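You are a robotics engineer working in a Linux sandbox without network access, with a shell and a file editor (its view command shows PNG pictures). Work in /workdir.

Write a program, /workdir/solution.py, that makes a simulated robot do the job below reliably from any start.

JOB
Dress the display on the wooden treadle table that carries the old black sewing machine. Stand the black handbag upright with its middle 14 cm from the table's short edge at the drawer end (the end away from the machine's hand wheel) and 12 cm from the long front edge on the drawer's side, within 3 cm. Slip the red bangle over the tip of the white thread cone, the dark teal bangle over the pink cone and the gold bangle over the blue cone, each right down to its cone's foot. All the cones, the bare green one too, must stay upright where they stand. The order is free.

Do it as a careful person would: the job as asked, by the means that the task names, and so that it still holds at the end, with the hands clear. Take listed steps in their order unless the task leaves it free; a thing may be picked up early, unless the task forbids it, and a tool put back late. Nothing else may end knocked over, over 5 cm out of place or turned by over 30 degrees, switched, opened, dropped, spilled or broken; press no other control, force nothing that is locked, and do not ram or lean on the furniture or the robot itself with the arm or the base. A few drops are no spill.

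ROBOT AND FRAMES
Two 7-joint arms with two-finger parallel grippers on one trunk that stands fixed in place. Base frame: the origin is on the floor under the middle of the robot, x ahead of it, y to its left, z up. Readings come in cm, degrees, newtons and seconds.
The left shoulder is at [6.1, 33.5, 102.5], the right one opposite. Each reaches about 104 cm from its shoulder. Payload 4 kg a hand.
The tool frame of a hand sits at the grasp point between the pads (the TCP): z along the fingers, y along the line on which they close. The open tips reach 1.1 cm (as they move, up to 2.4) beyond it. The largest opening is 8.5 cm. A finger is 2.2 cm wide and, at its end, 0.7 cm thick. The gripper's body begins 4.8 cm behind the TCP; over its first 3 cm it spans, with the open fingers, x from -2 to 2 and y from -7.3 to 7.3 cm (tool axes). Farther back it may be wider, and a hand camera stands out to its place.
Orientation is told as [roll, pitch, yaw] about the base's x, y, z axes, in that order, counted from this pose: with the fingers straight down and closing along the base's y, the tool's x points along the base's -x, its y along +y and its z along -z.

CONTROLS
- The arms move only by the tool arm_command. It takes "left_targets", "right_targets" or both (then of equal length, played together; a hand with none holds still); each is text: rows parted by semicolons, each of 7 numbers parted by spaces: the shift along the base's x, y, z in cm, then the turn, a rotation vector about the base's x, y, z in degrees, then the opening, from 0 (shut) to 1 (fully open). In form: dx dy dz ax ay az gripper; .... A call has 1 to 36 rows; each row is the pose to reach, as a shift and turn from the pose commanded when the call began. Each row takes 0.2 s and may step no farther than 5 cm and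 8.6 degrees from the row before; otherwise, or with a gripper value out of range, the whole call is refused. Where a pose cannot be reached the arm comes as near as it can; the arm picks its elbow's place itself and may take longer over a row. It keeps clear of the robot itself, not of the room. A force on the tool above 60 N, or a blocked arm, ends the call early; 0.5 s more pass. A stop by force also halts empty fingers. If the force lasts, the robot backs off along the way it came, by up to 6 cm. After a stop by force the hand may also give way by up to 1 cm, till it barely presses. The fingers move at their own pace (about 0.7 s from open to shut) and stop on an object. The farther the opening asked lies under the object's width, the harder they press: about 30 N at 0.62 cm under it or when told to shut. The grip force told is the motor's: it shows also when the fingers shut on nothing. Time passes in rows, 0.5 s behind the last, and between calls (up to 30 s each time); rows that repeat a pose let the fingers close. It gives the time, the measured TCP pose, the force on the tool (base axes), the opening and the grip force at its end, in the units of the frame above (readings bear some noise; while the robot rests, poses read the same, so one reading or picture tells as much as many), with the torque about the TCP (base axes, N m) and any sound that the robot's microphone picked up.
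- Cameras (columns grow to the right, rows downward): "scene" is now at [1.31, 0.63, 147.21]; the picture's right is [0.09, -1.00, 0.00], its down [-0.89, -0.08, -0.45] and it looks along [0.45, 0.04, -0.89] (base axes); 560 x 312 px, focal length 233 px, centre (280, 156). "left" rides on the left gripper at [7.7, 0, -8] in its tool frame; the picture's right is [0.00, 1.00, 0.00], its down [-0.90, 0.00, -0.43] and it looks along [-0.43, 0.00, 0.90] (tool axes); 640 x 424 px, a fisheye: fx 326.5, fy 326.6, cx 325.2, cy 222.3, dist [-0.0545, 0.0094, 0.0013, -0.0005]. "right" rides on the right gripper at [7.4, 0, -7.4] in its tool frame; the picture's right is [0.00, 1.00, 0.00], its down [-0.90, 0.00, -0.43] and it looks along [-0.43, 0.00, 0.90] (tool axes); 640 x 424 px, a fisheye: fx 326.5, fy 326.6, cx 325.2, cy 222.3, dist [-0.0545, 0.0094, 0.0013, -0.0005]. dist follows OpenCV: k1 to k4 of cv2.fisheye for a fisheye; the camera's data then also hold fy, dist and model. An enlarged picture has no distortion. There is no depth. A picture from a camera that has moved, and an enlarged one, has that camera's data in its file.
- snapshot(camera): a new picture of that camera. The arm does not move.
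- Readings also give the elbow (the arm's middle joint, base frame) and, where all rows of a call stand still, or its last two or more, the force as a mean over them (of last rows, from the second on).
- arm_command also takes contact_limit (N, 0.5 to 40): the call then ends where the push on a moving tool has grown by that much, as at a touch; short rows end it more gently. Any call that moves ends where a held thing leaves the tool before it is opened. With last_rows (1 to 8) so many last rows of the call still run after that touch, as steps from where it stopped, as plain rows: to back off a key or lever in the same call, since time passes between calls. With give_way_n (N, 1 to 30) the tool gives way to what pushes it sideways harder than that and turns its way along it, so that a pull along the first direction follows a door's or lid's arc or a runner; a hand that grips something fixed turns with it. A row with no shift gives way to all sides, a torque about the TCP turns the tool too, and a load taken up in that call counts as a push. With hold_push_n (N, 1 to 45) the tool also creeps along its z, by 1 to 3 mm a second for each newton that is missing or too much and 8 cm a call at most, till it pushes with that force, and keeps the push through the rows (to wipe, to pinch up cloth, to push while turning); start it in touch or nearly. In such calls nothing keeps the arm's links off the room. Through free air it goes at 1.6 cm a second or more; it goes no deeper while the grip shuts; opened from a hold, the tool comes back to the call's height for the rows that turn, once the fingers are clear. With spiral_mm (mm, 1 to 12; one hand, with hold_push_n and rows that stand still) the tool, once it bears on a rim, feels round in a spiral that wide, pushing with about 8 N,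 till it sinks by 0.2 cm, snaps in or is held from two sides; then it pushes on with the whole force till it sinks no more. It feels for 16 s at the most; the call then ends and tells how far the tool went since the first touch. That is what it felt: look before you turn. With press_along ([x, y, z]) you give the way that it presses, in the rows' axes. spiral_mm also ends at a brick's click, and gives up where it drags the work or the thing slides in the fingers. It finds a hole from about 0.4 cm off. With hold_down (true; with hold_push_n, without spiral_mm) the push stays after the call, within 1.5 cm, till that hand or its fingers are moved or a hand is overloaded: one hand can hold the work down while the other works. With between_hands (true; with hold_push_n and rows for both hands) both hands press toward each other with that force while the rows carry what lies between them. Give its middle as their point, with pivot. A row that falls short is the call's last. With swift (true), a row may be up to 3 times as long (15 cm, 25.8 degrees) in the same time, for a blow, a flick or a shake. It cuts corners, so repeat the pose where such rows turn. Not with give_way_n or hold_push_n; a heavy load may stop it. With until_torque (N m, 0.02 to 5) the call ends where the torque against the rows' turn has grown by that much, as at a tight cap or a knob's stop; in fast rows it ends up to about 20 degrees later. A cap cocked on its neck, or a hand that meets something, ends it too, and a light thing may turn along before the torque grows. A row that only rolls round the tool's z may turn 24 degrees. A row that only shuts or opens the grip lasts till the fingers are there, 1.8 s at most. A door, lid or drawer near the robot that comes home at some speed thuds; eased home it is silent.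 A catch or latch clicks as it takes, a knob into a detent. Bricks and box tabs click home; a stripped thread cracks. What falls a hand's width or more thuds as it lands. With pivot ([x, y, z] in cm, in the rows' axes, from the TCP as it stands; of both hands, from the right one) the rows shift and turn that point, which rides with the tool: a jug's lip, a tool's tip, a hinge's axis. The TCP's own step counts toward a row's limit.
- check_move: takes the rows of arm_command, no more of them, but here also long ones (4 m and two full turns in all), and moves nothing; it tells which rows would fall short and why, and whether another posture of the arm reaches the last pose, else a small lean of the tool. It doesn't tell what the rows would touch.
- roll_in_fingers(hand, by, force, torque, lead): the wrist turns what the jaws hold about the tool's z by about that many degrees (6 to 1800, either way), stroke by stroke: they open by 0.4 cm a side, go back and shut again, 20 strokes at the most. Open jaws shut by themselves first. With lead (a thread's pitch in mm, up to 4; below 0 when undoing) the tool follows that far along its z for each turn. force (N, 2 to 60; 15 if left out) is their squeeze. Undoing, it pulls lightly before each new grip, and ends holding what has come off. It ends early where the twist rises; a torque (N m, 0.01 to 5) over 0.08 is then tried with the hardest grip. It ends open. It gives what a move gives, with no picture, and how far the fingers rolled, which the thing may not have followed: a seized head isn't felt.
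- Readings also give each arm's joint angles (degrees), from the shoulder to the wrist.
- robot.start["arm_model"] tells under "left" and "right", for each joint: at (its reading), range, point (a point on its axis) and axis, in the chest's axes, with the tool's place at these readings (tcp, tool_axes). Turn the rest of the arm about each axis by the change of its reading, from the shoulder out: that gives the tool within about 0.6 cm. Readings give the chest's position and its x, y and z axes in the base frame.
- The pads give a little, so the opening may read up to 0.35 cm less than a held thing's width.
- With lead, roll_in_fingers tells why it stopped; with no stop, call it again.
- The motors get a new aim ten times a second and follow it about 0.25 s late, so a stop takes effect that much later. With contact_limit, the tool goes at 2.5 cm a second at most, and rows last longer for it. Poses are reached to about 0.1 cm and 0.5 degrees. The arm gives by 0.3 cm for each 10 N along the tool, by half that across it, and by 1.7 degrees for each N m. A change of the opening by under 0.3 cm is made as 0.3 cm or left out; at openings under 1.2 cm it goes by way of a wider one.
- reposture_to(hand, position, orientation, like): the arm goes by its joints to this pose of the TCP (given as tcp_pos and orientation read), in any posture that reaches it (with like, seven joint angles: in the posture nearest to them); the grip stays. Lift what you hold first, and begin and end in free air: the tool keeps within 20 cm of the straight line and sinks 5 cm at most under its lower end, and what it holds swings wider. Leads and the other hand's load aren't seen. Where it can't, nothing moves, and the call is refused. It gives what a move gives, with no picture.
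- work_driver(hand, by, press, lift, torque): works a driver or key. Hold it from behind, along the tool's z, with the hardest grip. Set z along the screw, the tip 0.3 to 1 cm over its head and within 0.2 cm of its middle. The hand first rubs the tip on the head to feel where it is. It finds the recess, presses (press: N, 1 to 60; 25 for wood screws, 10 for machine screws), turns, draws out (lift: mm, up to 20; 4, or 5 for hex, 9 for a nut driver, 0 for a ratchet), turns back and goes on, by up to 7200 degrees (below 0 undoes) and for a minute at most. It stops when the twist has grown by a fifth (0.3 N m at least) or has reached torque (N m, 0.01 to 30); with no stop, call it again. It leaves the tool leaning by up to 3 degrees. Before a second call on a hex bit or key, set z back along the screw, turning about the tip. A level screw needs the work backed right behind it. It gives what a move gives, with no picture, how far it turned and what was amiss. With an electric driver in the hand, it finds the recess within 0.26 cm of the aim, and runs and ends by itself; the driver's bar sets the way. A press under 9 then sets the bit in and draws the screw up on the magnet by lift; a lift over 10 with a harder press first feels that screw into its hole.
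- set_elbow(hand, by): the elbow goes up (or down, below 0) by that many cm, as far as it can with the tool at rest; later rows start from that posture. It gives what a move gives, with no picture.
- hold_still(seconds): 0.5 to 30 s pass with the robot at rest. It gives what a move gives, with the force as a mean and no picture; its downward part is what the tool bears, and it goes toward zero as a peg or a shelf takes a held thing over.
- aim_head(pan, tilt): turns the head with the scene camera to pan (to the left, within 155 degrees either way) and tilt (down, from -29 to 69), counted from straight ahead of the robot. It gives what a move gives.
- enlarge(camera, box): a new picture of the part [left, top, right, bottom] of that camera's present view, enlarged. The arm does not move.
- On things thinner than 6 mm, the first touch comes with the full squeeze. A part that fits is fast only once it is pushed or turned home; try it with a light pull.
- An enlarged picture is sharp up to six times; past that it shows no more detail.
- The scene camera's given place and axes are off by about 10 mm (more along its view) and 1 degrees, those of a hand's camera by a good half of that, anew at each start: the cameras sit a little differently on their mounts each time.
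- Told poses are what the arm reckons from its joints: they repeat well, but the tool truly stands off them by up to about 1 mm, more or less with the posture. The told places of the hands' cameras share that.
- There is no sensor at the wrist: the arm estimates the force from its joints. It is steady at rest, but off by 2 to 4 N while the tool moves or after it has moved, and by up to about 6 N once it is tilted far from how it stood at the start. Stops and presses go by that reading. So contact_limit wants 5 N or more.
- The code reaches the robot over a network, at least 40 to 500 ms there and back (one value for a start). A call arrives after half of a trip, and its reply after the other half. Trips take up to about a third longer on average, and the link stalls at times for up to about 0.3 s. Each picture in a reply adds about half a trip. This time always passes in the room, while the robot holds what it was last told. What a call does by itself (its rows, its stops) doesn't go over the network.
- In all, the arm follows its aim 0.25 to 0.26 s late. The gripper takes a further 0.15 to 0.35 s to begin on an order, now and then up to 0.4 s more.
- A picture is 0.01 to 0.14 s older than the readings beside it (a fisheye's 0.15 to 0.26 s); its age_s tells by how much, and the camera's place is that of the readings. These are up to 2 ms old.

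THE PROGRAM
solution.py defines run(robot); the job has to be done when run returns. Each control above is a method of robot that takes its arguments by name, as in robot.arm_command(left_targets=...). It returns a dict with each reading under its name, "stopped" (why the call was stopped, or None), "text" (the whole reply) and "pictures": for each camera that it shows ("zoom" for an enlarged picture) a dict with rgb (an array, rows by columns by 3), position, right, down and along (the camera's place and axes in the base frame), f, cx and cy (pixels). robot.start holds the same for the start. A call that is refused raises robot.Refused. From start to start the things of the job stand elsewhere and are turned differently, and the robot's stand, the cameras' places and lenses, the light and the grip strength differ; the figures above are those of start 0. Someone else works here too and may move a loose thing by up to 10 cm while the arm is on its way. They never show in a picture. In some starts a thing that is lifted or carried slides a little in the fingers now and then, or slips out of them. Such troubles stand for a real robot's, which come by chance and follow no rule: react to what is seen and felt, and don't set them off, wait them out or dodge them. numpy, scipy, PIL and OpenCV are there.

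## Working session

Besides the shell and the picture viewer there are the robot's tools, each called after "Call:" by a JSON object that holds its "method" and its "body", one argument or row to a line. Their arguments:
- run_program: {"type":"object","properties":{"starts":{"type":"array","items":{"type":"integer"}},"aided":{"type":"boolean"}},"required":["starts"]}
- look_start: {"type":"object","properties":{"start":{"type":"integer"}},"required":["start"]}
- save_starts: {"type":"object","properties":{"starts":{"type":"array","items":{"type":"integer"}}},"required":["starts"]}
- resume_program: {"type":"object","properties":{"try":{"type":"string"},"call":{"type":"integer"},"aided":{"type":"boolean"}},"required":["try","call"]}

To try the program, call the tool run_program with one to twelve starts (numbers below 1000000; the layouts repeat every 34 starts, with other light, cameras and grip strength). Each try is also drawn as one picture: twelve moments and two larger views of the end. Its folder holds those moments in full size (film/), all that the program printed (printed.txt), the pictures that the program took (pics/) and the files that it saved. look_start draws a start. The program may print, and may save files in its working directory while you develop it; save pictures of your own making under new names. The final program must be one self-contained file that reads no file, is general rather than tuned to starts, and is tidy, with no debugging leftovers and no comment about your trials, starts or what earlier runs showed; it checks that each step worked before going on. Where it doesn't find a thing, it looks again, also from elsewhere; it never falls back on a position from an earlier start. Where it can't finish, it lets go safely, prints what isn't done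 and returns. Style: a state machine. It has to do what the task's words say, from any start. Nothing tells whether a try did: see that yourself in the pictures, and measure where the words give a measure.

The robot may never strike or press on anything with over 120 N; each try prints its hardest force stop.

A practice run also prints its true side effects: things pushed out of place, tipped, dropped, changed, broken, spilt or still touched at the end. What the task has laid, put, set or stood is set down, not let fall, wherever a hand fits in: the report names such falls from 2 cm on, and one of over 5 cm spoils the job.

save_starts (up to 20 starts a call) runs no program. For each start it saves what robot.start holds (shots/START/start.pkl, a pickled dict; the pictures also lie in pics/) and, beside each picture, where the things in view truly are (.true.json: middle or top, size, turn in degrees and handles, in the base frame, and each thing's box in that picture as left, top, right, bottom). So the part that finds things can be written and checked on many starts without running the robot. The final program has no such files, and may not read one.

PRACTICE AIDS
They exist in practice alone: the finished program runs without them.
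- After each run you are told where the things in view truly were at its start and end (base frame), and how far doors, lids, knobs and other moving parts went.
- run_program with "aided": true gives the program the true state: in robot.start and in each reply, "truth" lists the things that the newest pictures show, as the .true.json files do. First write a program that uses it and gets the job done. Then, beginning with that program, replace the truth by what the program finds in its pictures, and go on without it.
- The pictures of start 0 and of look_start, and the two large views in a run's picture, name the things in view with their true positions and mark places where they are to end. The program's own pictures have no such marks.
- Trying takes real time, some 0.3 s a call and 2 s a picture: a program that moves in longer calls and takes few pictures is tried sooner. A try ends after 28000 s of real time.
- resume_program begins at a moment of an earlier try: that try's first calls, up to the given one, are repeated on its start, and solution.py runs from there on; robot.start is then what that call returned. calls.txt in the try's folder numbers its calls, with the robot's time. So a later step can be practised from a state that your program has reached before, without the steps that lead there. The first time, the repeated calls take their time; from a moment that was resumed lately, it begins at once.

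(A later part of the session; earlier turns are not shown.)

View /workdir/my/a.png

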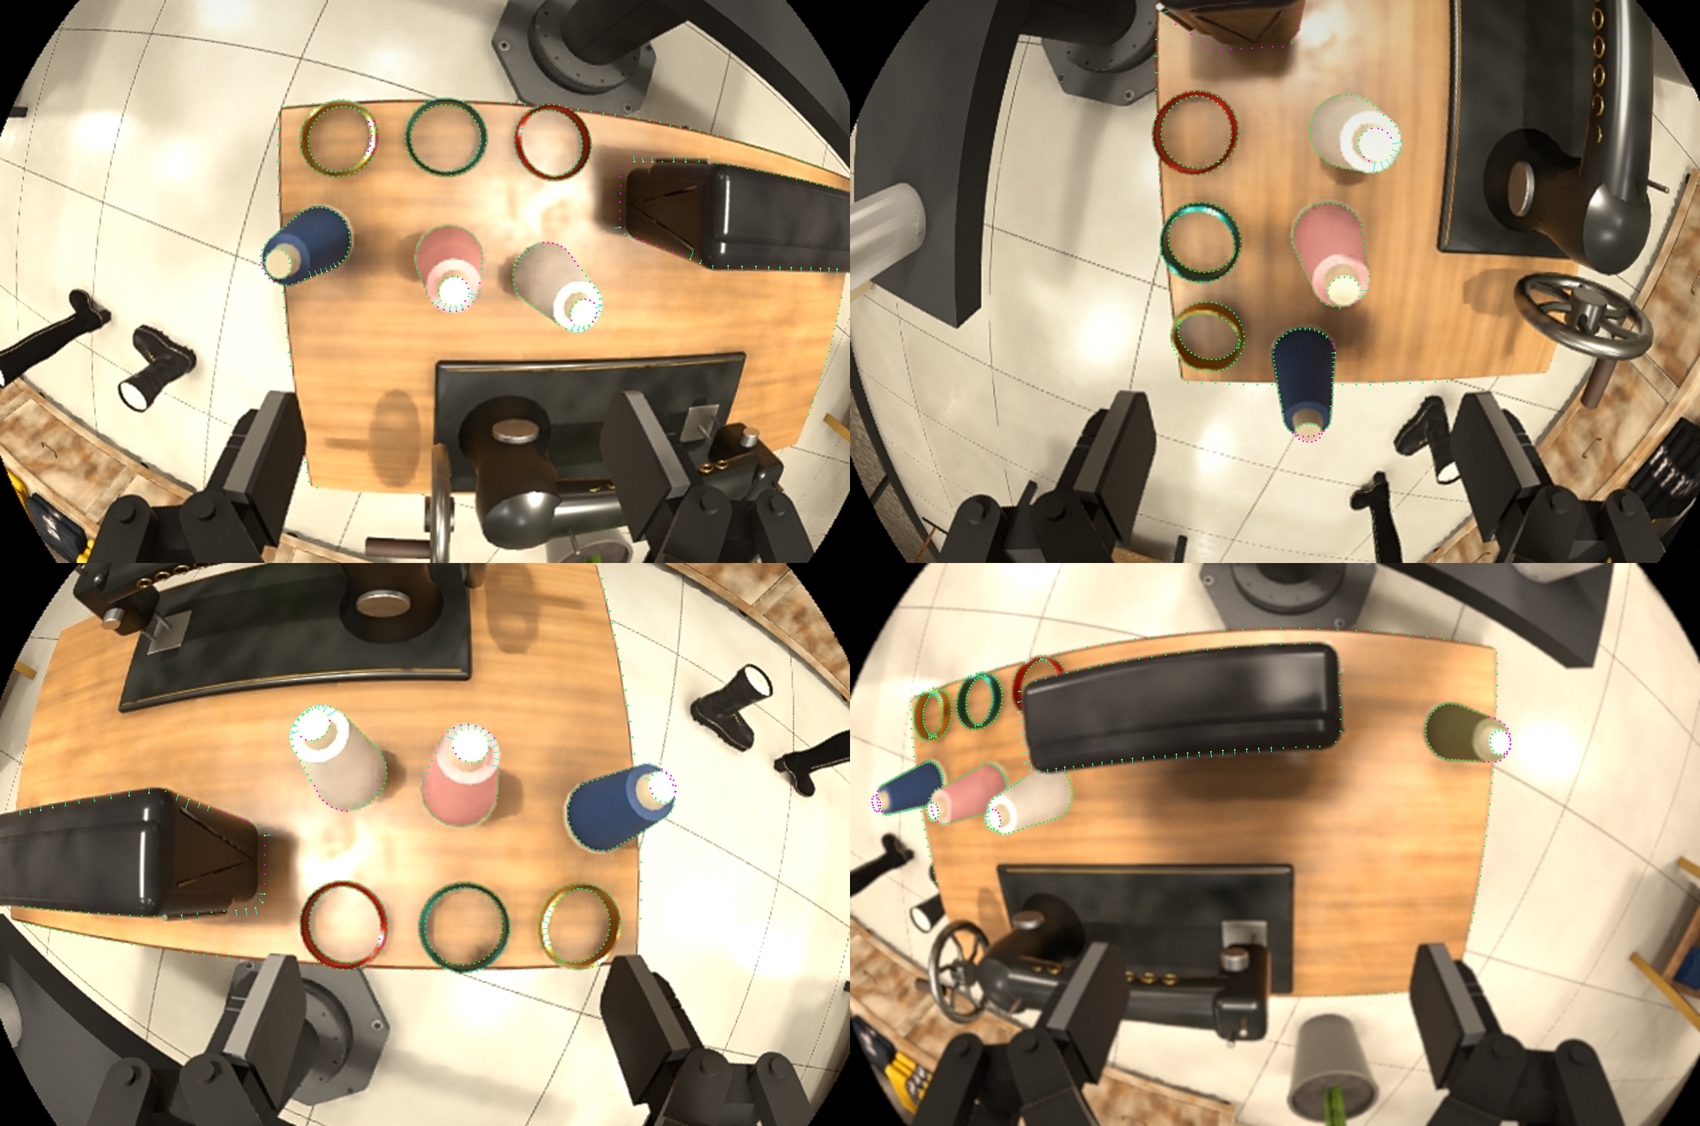

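```bash
cd /workdir && ls -la . src runs && cat src/a_head.py
```

```text
.:
total 88
drwxr-xr-x  8 agent agent  4096 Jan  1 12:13 .
drwxr-xr-x 22 root  root   4096 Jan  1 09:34 ..
-rw-r--r--  1 agent agent  1887 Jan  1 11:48 helpers_dev.py
-rw-r--r--  1 agent agent  2345 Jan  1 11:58 lib.py
drwxr-xr-x  2 agent agent  4096 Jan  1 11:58 my
drwxr-xr-x  2 agent agent  4096 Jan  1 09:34 pics
drwxr-xr-x 13 agent agent  4096 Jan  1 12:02 runs
-rw-r--r--  1 agent agent   595 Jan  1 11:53 sheet.py
drwxr-xr-x 36 agent agent  4096 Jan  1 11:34 shots
-rw-r--r--  1 agent agent 16733 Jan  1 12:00 solution.py
drwxr-xr-x  2 agent agent  4096 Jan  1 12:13 src
drwxr-xr-x  3 agent agent  4096 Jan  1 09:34 start0
-rw-r--r--  1 agent agent  2855 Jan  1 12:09 t_col.py
-rw-r--r--  1 agent agent   502 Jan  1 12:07 t_hold.py
-rw-r--r--  1 agent agent  1260 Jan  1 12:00 t_plan.py
-rw-r--r--  1 agent agent  3043 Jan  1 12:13 t_see.py
-rw-r--r--  1 agent agent  4540 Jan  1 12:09 t_shape.py

runs:
total 52
drwxr-xr-x 13 agent agent 4096 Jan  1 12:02 .
drwxr-xr-x  8 agent agent 4096 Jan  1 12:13 ..
drwxr-xr-x  3 agent agent 4096 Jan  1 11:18 002_start1
drwxr-xr-x  4 agent agent 4096 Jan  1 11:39 004_start0
drwxr-xr-x  4 agent agent 4096 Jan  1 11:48 005_start0
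drwxr-xr-x  4 agent agent 4096 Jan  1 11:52 006_start0
drwxr-xr-x  4 agent agent 4096 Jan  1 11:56 007_start0
drwxr-xr-x  4 agent agent 4096 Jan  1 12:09 008_start1
drwxr-xr-x  4 agent agent 4096 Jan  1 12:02 008_start14
drwxr-xr-x  4 agent agent 4096 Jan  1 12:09 008_start23
drwxr-xr-x  4 agent agent 4096 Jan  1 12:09 008_start33
drwxr-xr-x  4 agent agent 4096 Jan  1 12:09 008_start7
drwxr-xr-x  4 agent agent 4096 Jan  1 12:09 008_start9

src:
total 52
drwxr-xr-x 2 agent agent  4096 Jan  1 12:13 .
drwxr-xr-x 8 agent agent  4096 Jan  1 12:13 ..
-rw-r--r-- 1 agent agent  6826 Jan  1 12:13 a_head.py
-rw-r--r-- 1 agent agent 15509 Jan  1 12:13 b_see.py
-rw-r--r-- 1 agent agent  6293 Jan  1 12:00 c_plan.py
-rw-r--r-- 1 agent agent  2569 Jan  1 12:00 d_hand.py
-rw-r--r-- 1 agent agent  6449 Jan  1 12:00 dev_truth.py
"""Dresses the display on the treadle table: the handbag to its place, three bangles onto their cones.

The left hand carries the bag just above the table. The right hand takes each bangle across its
outside, leaning so far that the cone passes in front of the palm, and lowers it till it sits.
Everything is placed by fitting known shapes to the pictures; the same fit calibrates the cameras.

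Lengths are in cm and angles in degrees. A thing's pose is (x, y, z of its foot, lean about x,
lean about y, turn); a hand's is (x, y, z of its TCP, turn, lean). The table's frame has its origin
in the middle of the top, x toward the hand wheel's end and y toward the back.
"""
import itertools

import cv2
import numpy as np
from scipy import ndimage, sparse
from scipy.sparse.csgraph import dijkstra
from scipy.spatial import ConvexHull
from scipy.spatial.transform import Rotation

UP = np.array([0.0, 0.0, 1.0])

# Shapes of the things.
TABLE_HEIGHT = 76.0
TABLE_HALF = np.array([38.0, 22.0])
WOOD_HALF = np.array([37.3, 21.2])
BAG_HALF, BAG_HEIGHT, BAG_ROUNDING = np.array([11.75, 3.5]), 15.5, 1.0
RING_RADIUS, RING_HEIGHT = 3.5, 1.8
RING_SECTION = np.array([(3.1, 0.0), (3.35, 0.0), (3.47, 0.5), (3.5, 0.9), (3.47, 1.3), (3.35, 1.8), (3.1, 1.8)])
RING_SEAT = 2.15  # height at which a bangle's bore meets the foot of a cone
CONE_RADIUS, CONE_HEIGHT = 3.2, 11.5
MACHINE = np.array([[(-16.5, 22.8), (2.5, 20.5), (-5.0, 1.6)],  # bed, body and hand wheel, in the table's frame
                    [(-16.5, 20.0), (6.0, 16.0), (-5.0, 20.0)],
                    [(20.0, 29.0), (4.3, 18.7), (-5.0, 20.5)]])

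# The job.
BAG_GOAL = np.array([14.0, 12.0]) - TABLE_HALF
PAIRS = {"red": "white", "teal": "pink", "gold": "blue"}
RINGS = tuple(PAIRS)
CONES = (*PAIRS.values(), "green")
THINGS = ("bag", *CONES, *RINGS)

# The robot.
FULL_OPENING = 8.5
PAD_CORNER = np.array([-1.1, 0.0, 1.6])  # lowest point of a leaning hand that holds a bangle (tool frame)
RIGHT_SHOULDER = np.array([6.1, -33.5, 102.5])
WRIST_BACK = 31.0


# ---------------------------------------------------------------------------- geometry

def turn_z(degrees):
    c, s = np.cos(np.radians(degrees)), np.sin(np.radians(degrees))
    return np.array([[c, -s, 0.0], [s, c, 0.0], [0.0, 0.0, 1.0]])


def turn_by(vector):
    return Rotation.from_rotvec(vector, degrees=True).as_matrix()


def thing_axes(pose):
    return turn_by([pose[3], pose[4], 0.0]) @ turn_z(pose[5])


def tool_axes(yaw, tilt):
    """Tool axes for a turn about the vertical and a lean of the fingers toward the camera's side."""
    return turn_z(yaw) @ turn_by([0.0, tilt, 0.0]) @ np.diag([-1.0, 1.0, -1.0])


def wrap(degrees, period=360.0):
    return (degrees + period / 2) % period - period / 2


def unit(vectors):
    return vectors / np.linalg.norm(vectors, axis=-1, keepdims=True)


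def ramp(values, low, high):
    return np.clip((values - low) / (high - low), 0.0, 1.0)


def circle(radius, height, count=40):
    angles = np.arange(count) * 2 * np.pi / count
    return np.stack([radius * np.cos(angles), radius * np.sin(angles), np.full(count, height)], -1)


def box_distance(points, box):
    """Signed distance from points to a box given as (from, to) for each axis."""
    excess = np.maximum(box[:, 0] - points, points - box[:, 1])
    return np.linalg.norm(np.maximum(excess, 0), axis=-1) + np.minimum(excess.max(-1), 0)


def centred(half):
    return np.stack([-half, half], -1)


def box_surface(box, step):
    grid = np.stack(np.meshgrid(*[np.linspace(a, b, int(np.ceil((b - a) / step)) + 1) for a, b in box],
                                indexing="ij"), -1)
    shell = np.ones(grid.shape[:3], bool)
    shell[1:-1, 1:-1, 1:-1] = False
    return grid[shell]


def shape_distance(name, points):
    """Signed distance from points, given in a thing's own frame, to that thing."""
    radial, height = np.hypot(points[..., 0], points[..., 1]), points[..., 2]
    if name in CONES:
        radius = np.interp(height, [0.5, 10.0, CONE_HEIGHT], [CONE_RADIUS, 1.85, 1.0])
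        sideways, above = radial - radius, height - CONE_HEIGHT
    elif name in RINGS:
        sideways, above = np.abs(radial - RING_RADIUS + 0.22) - 0.22, np.abs(height - RING_HEIGHT / 2) - RING_HEIGHT / 2
    else:
        sideways, above = box_distance(points[..., :2], centred(BAG_HALF)), height - BAG_HEIGHT
    return np.where((sideways > 0) & (above > 0), np.hypot(sideways, above), np.maximum(sideways, above))


def finger_boxes(opening):
    """The pads, fingers, knuckles and palm as boxes in the tool frame."""
    inner = opening / 2
    finger = np.array([[(-1.1, 1.1), (inner, inner + 0.7), (-2.3, 1.5)],
                       [(-1.1, 1.1), (inner + 0.7, inner + 1.4), (-2.5, 0.9)],
                       [(-1.4, 1.4), (inner - 0.8, 7.3), (-4.8, -2.5)]])
    other = finger.copy()
    other[:, 1] = -finger[:, 1, ::-1]
    return [*finger, *other, np.array([(-1.6, 1.6), (-7.3, 7.3), (-9.5, -4.8)])]


def hand_surface(opening):
    """Points all over the hand, with its wrist and the housings on it, in the tool frame."""
    housings = np.array([[(-3.7, 3.7), (-3.7, 3.7), (-WRIST_BACK, -9.5)],
                         [(-5.3, -2.7), (-2.5, 2.5), (-12.3, -7.6)],
                         [(6.3, 9.8), (-1.7, 1.7), (-11.5, -7.7)],
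                         [(3.7, 8.1), (-4.8, 4.8), (-17.7, -13.0)]])
    return np.vstack([box_surface(box, 0.5) for box in finger_boxes(opening)]
                     + [box_surface(box, 1.3) for box in housings])


class World:
    """What is known of the table, of the things on it and of the cameras' mounting errors."""

    def __init__(self):
        self.table = None
        self.things = {}
        self.errors = {camera: np.zeros(6) for camera in ("left", "right", "scene")}

    def numbers(self, key):
        return self.table if key == "table" else self.errors[key] if key in self.errors else self.things[key]

    def to_table(self, points):
        return (np.asarray(points) - self.table[:3]) @ turn_z(self.table[5])

    def from_table(self, points):
        return np.asarray(points, float) @ turn_z(self.table[5]).T + self.table[:3]

    def distance(self, points, skip=()):
        """Distance from each point to the nearest of the machine and the known things."""
        local = self.to_table(points)
        gaps = [box_distance(local, box) for box in MACHINE]
        gaps += [shape_distance(name, (points - pose[:3]) @ thing_axes(pose))
                 for name, pose in self.things.items() if name not in skip]
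        return np.min(gaps, axis=0)

    def cone_under(self, ring):
        """The cone that stands inside a bangle, if any."""
        for cone in CONES:
            if cone in self.things and np.hypot(*(self.things[ring] - self.things[cone])[:2]) < 2.5:
                return cone
        return None
```

```bash
cd /workdir && cat src/b_see.py
```

```text
# ---------------------------------------------------------------------------- seeing

class View:
    """A picture with its camera and, for a hand's camera, the fingers that are in it."""

    def __init__(self, camera, picture, hand=None):
        self.camera, self.picture = camera, picture
        self.told_axes = np.array([picture[key] for key in ("right", "down", "along")])
        self.rgb = cv2.GaussianBlur(picture["rgb"].astype(np.float32), (0, 0), 0.6) + 4.0
        warmth = np.log(self.rgb[..., 0] / self.rgb[..., 2])
        self.woody = (ramp(warmth, 0.4, 0.55) * ramp(warmth, 1.3, 1.1) * ramp(self.rgb[..., 0], 50, 80))
        self.fingers = []
        if hand is not None:
            self.fingers = [hand.position + box_surface(box, 1.0) @ hand.axes.T for box in finger_boxes(hand.opening)]

    def place(self, world):
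        error = world.errors[self.camera]
        return (self.picture["position"] + error[:3] @ self.told_axes,
                self.told_axes @ turn_by(error[3:] @ self.told_axes).T)

    def project(self, world, points):
        eye, axes = self.place(world)
        x, y, z = np.moveaxis((points - eye) @ axes.T, -1, 0)
        if self.picture.get("model") == "fisheye":
            radial = np.hypot(x, y) + 1e-9
            angle = np.arctan2(radial, z)
            scale = angle * np.polyval([*self.picture["dist"][::-1], 1.0], angle ** 2) / radial
        else:
            scale = 1.0 / np.maximum(z, 1e-2)
        return np.stack([self.picture["cx"] + self.picture["f"] * x * scale,
                         self.picture["cy"] + self.picture.get("fy", self.picture["f"]) * y * scale],
                        -1).astype(np.float32)

    def sample(self, world, image, points):
        """Values of an image at a two-dimensional array of points."""
        return cv2.remap(image, self.project(world, points), None, cv2.INTER_LINEAR)

    def usable(self, world):
        """One where the picture shows the room, zero on the fingers and at the rim."""
        mask = np.zeros(self.rgb.shape[:2], np.float32)
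        mask[3:-3, 3:-3] = 1.0
        if self.picture.get("model") == "fisheye":
            rows, columns = np.indices(mask.shape)
            mask *= np.hypot(columns - self.picture["cx"], rows - self.picture["cy"]) < 0.97 * self.picture["f"]
        for points in self.fingers:
            cv2.fillConvexPoly(mask, cv2.convexHull(self.project(world, points).astype(np.int32)), 0.0)
        return cv2.erode(mask, np.ones((5, 5)))

    def balance(self, world):
        """Scales the colours so that the table's wood reads one in each channel."""
        points = world.from_table(grid_points(WOOD_HALF, 0.5, 0.0))
        colours = self.sample(world, self.rgb, points)[self.sample(world, self.woody, points) > 0.9]
        self.rgb /= np.median(colours if len(colours) > 50 else self.rgb.reshape(-1, 3), axis=0)


def grid_points(half, step, height):
    xs, ys = (np.arange(-round(h / step), round(h / step) + 1) * step for h in half)
    x, y = np.meshgrid(xs, ys)
    return np.stack([x, y, np.full(x.shape, height)], -1)


def chroma(colours):
    """Brightness, redness, blueness, greyness and tint (pink above zero, green below), all zero for the wood."""
    logs = np.log(np.maximum(colours, 1e-2))
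    light = logs[..., 1]
    red, blue = logs[..., 0] - light, logs[..., 2] - light
    return light, red, blue, 1.76 * blue - 1.29 * red, 0.81 * red + 0.59 * blue


def likeness(surface, colours):
    """How much colours look like a surface, from zero to one."""
    light, red, blue, grey, tint = chroma(colours)
    rules = {
        "table": lambda: (ramp(grey, 0.8, 0.35), ramp(np.abs(tint), 0.2, 0.1), ramp(light, -1.0, -0.5)),
        "bag": lambda: (ramp(light, -0.25, -0.8), ramp(grey, 0.0, 0.45), ramp(grey, 1.9, 1.5)),
        "tip": lambda: (ramp(light, -0.4, 0.6), ramp(grey, 0.1, 0.6), ramp(tint, 0.2, 0.05)),
        "white": lambda: (ramp(grey, 0.2, 0.7), ramp(light, -0.8, -0.4), ramp(tint, 0.22, 0.12)),
        "pink": lambda: (ramp(tint, 0.08, 0.22), ramp(blue, 0.05, 0.22), ramp(red, 0.45, 0.3)),
        "blue": lambda: (ramp(grey, 1.1, 1.7), ramp(blue, 0.45, 0.62)),
        "green": lambda: (ramp(tint, -0.05, -0.15), ramp(red, -0.02, -0.1), ramp(light, -0.1, -0.4),
                          ramp(grey, 0.7, 0.4)),
        "red": lambda: (ramp(red, 0.17, 0.55),),
        "teal": lambda: (np.maximum(ramp(tint, -0.04, -0.22), 0.7 * ramp(light, -0.4, -1.1)), ramp(red, 0.2, 0.0)),
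        "gold": lambda: (np.maximum(ramp(tint, -0.03, -0.15), ramp(blue, -0.08, -0.3)), ramp(red, 0.45, 0.25),
                         ramp(red, -0.5, -0.3)),
    }
    return np.min(rules[surface](), axis=0).astype(np.float32)


def silhouette(points, eye, spacing):
    """Evenly spaced points on a convex body's outline, with outward normals across the line of sight."""
    rays = points - eye
    along = unit(rays.mean(0))
    across = unit(np.cross(along, [0.6, 0.8, 0.0]))
    flat = rays @ np.stack([across, np.cross(along, across)], 1) / np.maximum(rays @ along, 1e-2)[:, None]
    corners = points[ConvexHull(flat).vertices]
    sides = np.roll(corners, -1, 0) - corners
    normals = np.cross(sides, unit(corners - eye))
    lengths = np.linalg.norm(normals, axis=1)
    ends = np.cumsum(lengths)
    stations = np.arange(spacing / 2, ends[-1], spacing)
    side = np.searchsorted(ends, stations)
    return corners[side] + sides[side] * (1 - (ends[side] - stations) / lengths[side])[:, None], unit(normals[side])


def ring_outline(eye):
    """The outer and the inner outline of a bangle."""
    outward = circle(1.0, 0.0, 44)
    sight = RING_SECTION - np.stack([outward @ eye, np.full(len(outward), eye[2])], -1)[:, None]
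    bearing = np.arctan2(sight[..., 0], -sight[..., 1])
    points, normals = [], []
    for sign in (1.0, -1.0):
        radius, height = RING_SECTION[np.argmax(sign * bearing, axis=1)].T
        points.append(outward * radius[:, None] + UP * height[:, None])
        normals.append(sign * unit(np.cross(points[-1] - eye, np.cross(UP, outward))))
    return np.vstack(points), np.vstack(normals)


def outlines(name, eye):
    """A thing's outlines from an eye, in the thing's frame: (surface, points, normals) for each."""
    if name in RINGS:
        return [(name, *ring_outline(eye))]
    if name in CONES:
        foot = circle(3.1, 0.1) if name == "white" else circle(3.0, 0.55)
        return [(name, *silhouette(np.vstack([foot, circle(1.85, 10.0)]), eye, 0.45)),
                ("tip", *silhouette(circle(1.0, CONE_HEIGHT), eye, 0.35))]
    signs = np.array(list(itertools.product((-1.0, 1.0), repeat=2)))
    if name == "table":
        return [(name, *silhouette(np.pad(signs * WOOD_HALF, ((0, 0), (0, 1))), eye, 1.2))]
    ball = np.vstack([circle(np.cos(a), np.sin(a), 12) for a in np.radians([-60, -30, 0, 30, 60])] + [UP, -UP])
    corners = [[*(sign * (BAG_HALF - BAG_ROUNDING)), height]
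               for sign in signs for height in (BAG_ROUNDING, BAG_HEIGHT - BAG_ROUNDING)]
    return [(name, *silhouette((np.array(corners)[:, None] + BAG_ROUNDING * ball).reshape(-1, 3), eye, 0.8))]


def edges(world, view, name, reach):
    """Looks for a thing's edges within reach of its expected outline.

    Returns, for the outline's points that are in sight, the points, their normals, how far out the
    edge lies (NaN where there is none) and the size of a pixel there; then the share in sight.
    """
    pose = world.numbers(name)
    axes, eye = thing_axes(pose), view.place(world)[0]
    usable, found, total = view.usable(world), [], 0
    for surface, points, normals in outlines(name, (eye - pose[:3]) @ axes):
        points, normals = points @ axes.T + pose[:3], normals @ axes.T
        total += len(points)
        ranges = np.linalg.norm(eye - points, axis=1)
        paths = points[:, None] + unit(eye - points)[:, None] * np.minimum(np.arange(0.7, 28, 0.7), ranges[:, None])[..., None]
        clear = (view.sample(world, usable, points[None])[0] > 0.9) & (world.distance(paths, [name]).min(1) > 0.25)
        if not clear.any():
            continue
        points, normals, pixel = points[clear], normals[clear], ranges[clear] / view.picture["f"]
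        step = np.median(pixel) / 2
        offsets = np.arange(-int(reach / step) - 8, int(reach / step) + 9) * step
        lines = points[:, None] + normals[:, None] * offsets[:, None]
        colours = view.sample(world, view.rgb, lines)
        fall = -ndimage.gaussian_filter1d(likeness(surface, colours), 3.0, axis=1, order=1) * 7.5
        slope = np.linalg.norm(ndimage.gaussian_filter1d(colours, 1.2, axis=1, order=1), axis=2)
        score = np.sqrt(slope) * np.maximum(fall, 0) * np.exp(-0.3 * (offsets / max(reach, 4 * step)) ** 2)
        score *= view.sample(world, usable, lines)
        best = score[:, 4:-4].argmax(1) + 4
        rows = np.arange(len(best))
        before, peak, after = (score[rows, best + k] for k in (-1, 0, 1))
        shift = offsets[best] + step * 0.5 * (after - before) / np.maximum(2 * peak - before - after, 1e-9)
        real = (fall[rows, best] > 0.15) & (peak > before) & (peak > after)
        found.append((points, normals, np.where(real, shift, np.nan), pixel))
    if not found:
        return np.zeros((0, 3)), np.zeros((0, 3)), np.zeros(0), np.zeros(0), 0.0
    points, normals, shifts, pixel = (np.concatenate(column) for column in zip(*found))
    return points, normals, shifts, pixel, len(points) / total


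def fit(world, views, freedom, reaches):
    """Moves things and cameras till the outlines lie on the edges in the pictures.

    freedom gives, for each thing or camera that may move, the spread of each of its six numbers.
    """
    slots = {key: slice(6 * k, 6 * k + 6) for k, key in enumerate(freedom)}
    stiffness = 1.0 / np.maximum(np.concatenate(list(freedom.values())), 1e-4) ** 2
    moved = np.zeros(len(stiffness))
    shapes = [key for key in freedom if key not in world.errors]
    for reach in reaches:
        blocks, misses, spreads = [], [], []
        for view, name in itertools.product(views, shapes):
            *columns, _ = edges(world, view, name, reach)
            points, normals, shifts, pixel = (column[np.isfinite(columns[2])] for column in columns)
            block = np.zeros((len(points), len(moved)))
            block[:, slots[name]] = np.hstack([normals, np.radians(np.cross(points - world.numbers(name)[:3], normals))])
            if "table" in slots:
                block[:, slots["table"].start + 2] = normals[:, 2]
            if view.camera in slots:
                levers = np.radians(np.cross(points - view.place(world)[0], normals))
                block[:, slots[view.camera]] = -np.hstack([normals @ view.told_axes.T, levers @ view.told_axes.T])
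            blocks.append(block)
            misses.append(shifts)
            spreads.append(np.hypot(pixel, 0.08))
        matrix, miss, spread = np.vstack(blocks), np.concatenate(misses), np.concatenate(spreads)
        change = np.zeros(len(moved))
        for width in np.geomspace(reach, reach / 4, 8):
            weights = 1.0 / (spread * (1 + ((miss - matrix @ change) / np.maximum(width, spread)) ** 2)) ** 2
            change = np.linalg.solve((matrix.T * weights) @ matrix + np.diag(stiffness),
                                     (matrix.T * weights) @ miss - stiffness * moved)
        moved += change
        for key, slot in slots.items():
            world.numbers(key)[:] += change[slot]
            if "table" in slots and key in world.things:
                world.things[key][2] += change[slots["table"].start + 2]


def agreement(world, views, name):
    """The share of a thing's outline in sight that lies on an edge, and how many outlines' worth is in sight."""
    hits, count, sight = 0, 0, 0.0
    for view in views:
        _, _, shifts, pixel, share = edges(world, view, name, 0.4)
        hits += np.sum(np.abs(shifts) < (0.25 if name in ("bag", "table") else 0.1) + 1.2 * pixel)
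        count, sight = count + len(shifts), sight + share
    return hits / max(count, 1), sight


def overhead(world, views, images, points):
    """The mean of the views' images at a grid of points; NaN where no view shows a point."""
    total, weight = np.zeros(points.shape[:2], np.float32), np.zeros(points.shape[:2], np.float32)
    for view, image in zip(views, images):
        trust = view.sample(world, view.usable(world), points) / np.sum((points - view.place(world)[0]) ** 2, -1)
        total += trust * view.sample(world, image, points)
        weight += trust
    return np.where(weight > 0, total / np.maximum(weight, 1e-9), np.nan)


def mean_over(image, mask):
    """For each place, the mean of an image under a mask, leaving out what is not seen."""
    kernel = (mask / mask.sum()).astype(np.float32)
    seen = cv2.filter2D(np.isfinite(image).astype(np.float32), -1, kernel, borderType=cv2.BORDER_CONSTANT)
    return cv2.filter2D(np.nan_to_num(image), -1, kernel, borderType=cv2.BORDER_CONSTANT) / np.maximum(seen, 0.5)


def find_table(world, views):
    """A rough pose of the table from the wood around the machine's bed, or None."""
    points = grid_points((70.0, 100.0), 1.0, TABLE_HEIGHT) + [70.0, 0.0, 0.0]
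    wood = overhead(world, views, [view.woody for view in views], points)
    offsets, best = grid_points((50.0, 50.0), 1.0, 0.0), (0.35, None)
    for yaw in np.arange(-180.0, 180.0, 3.0):
        local = (offsets @ turn_z(yaw))[..., :2]
        rim, bed = box_distance(local, centred(WOOD_HALF)), box_distance(local, MACHINE[0, :2]) < 0
        score = (mean_over(wood, (rim < 0) & ~bed) - mean_over(wood, (rim > 0) & (rim < 6)) - 0.3 * mean_over(wood, bed))
        if score.max() > best[0]:
            best = (score.max(), np.array([*points.reshape(-1, 3)[score.argmax()], 0.0, 0.0, yaw]))
    return best[1]


def guesses(world, views, name, count=3):
    """The likeliest poses for a thing that stands on the table, from where its colour fills its shape."""
    step = 0.25 if name in RINGS else 0.5
    heights = (1.2,) if name in RINGS else (1.0, 4.0, 7.0, 9.5) if name in CONES else (1.0, 8.0, 14.5)
    images = [likeness(name, view.rgb) for view in views]
    layers = [overhead(world, views, images, world.from_table(grid_points(TABLE_HALF + 6, step, h))) for h in heights]
    floor = grid_points(TABLE_HALF + 6, step, 0.0)
    allowed = box_distance(floor[..., :2], centred(TABLE_HALF)) < 0
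    if name not in RINGS:
        allowed &= box_distance(floor[..., :2], MACHINE[0, :2]) > 2.0
    turns = np.arange(-90.0, 90.0, 6.0) if name == "bag" else [0.0]
    scores = []
    for turn in turns:
        cuts = [grid_points((15.0, 15.0) if name == "bag" else (5.0, 5.0), step, h) @ turn_z(turn) for h in heights]
        gaps = [shape_distance(name, cut) for cut in cuts]
        filled = np.array([mean_over(layer, gap < 0) for layer, gap in zip(layers, gaps)])
        around = mean_over(layers[-1], (gaps[-1] > 0.5) & (gaps[-1] < (1.2 if name in RINGS else 2.5)))
        scores.append((filled.mean(0) + filled.min(0) - (2.0 if name in RINGS else 1.0) * around) * allowed)
    score, turn = np.max(scores, axis=0), np.asarray(turns)[np.argmax(scores, axis=0)]
    poses = []
    while len(poses) < count and score.max() > 0.15:
        at = np.unravel_index(score.argmax(), score.shape)
        poses.append(np.array([*world.from_table(floor[at]), 0.0, 0.0, world.table[5] + turn[at]]))
        score = score * (np.linalg.norm(floor - floor[at], axis=-1) > 2.5)
    return poses
```

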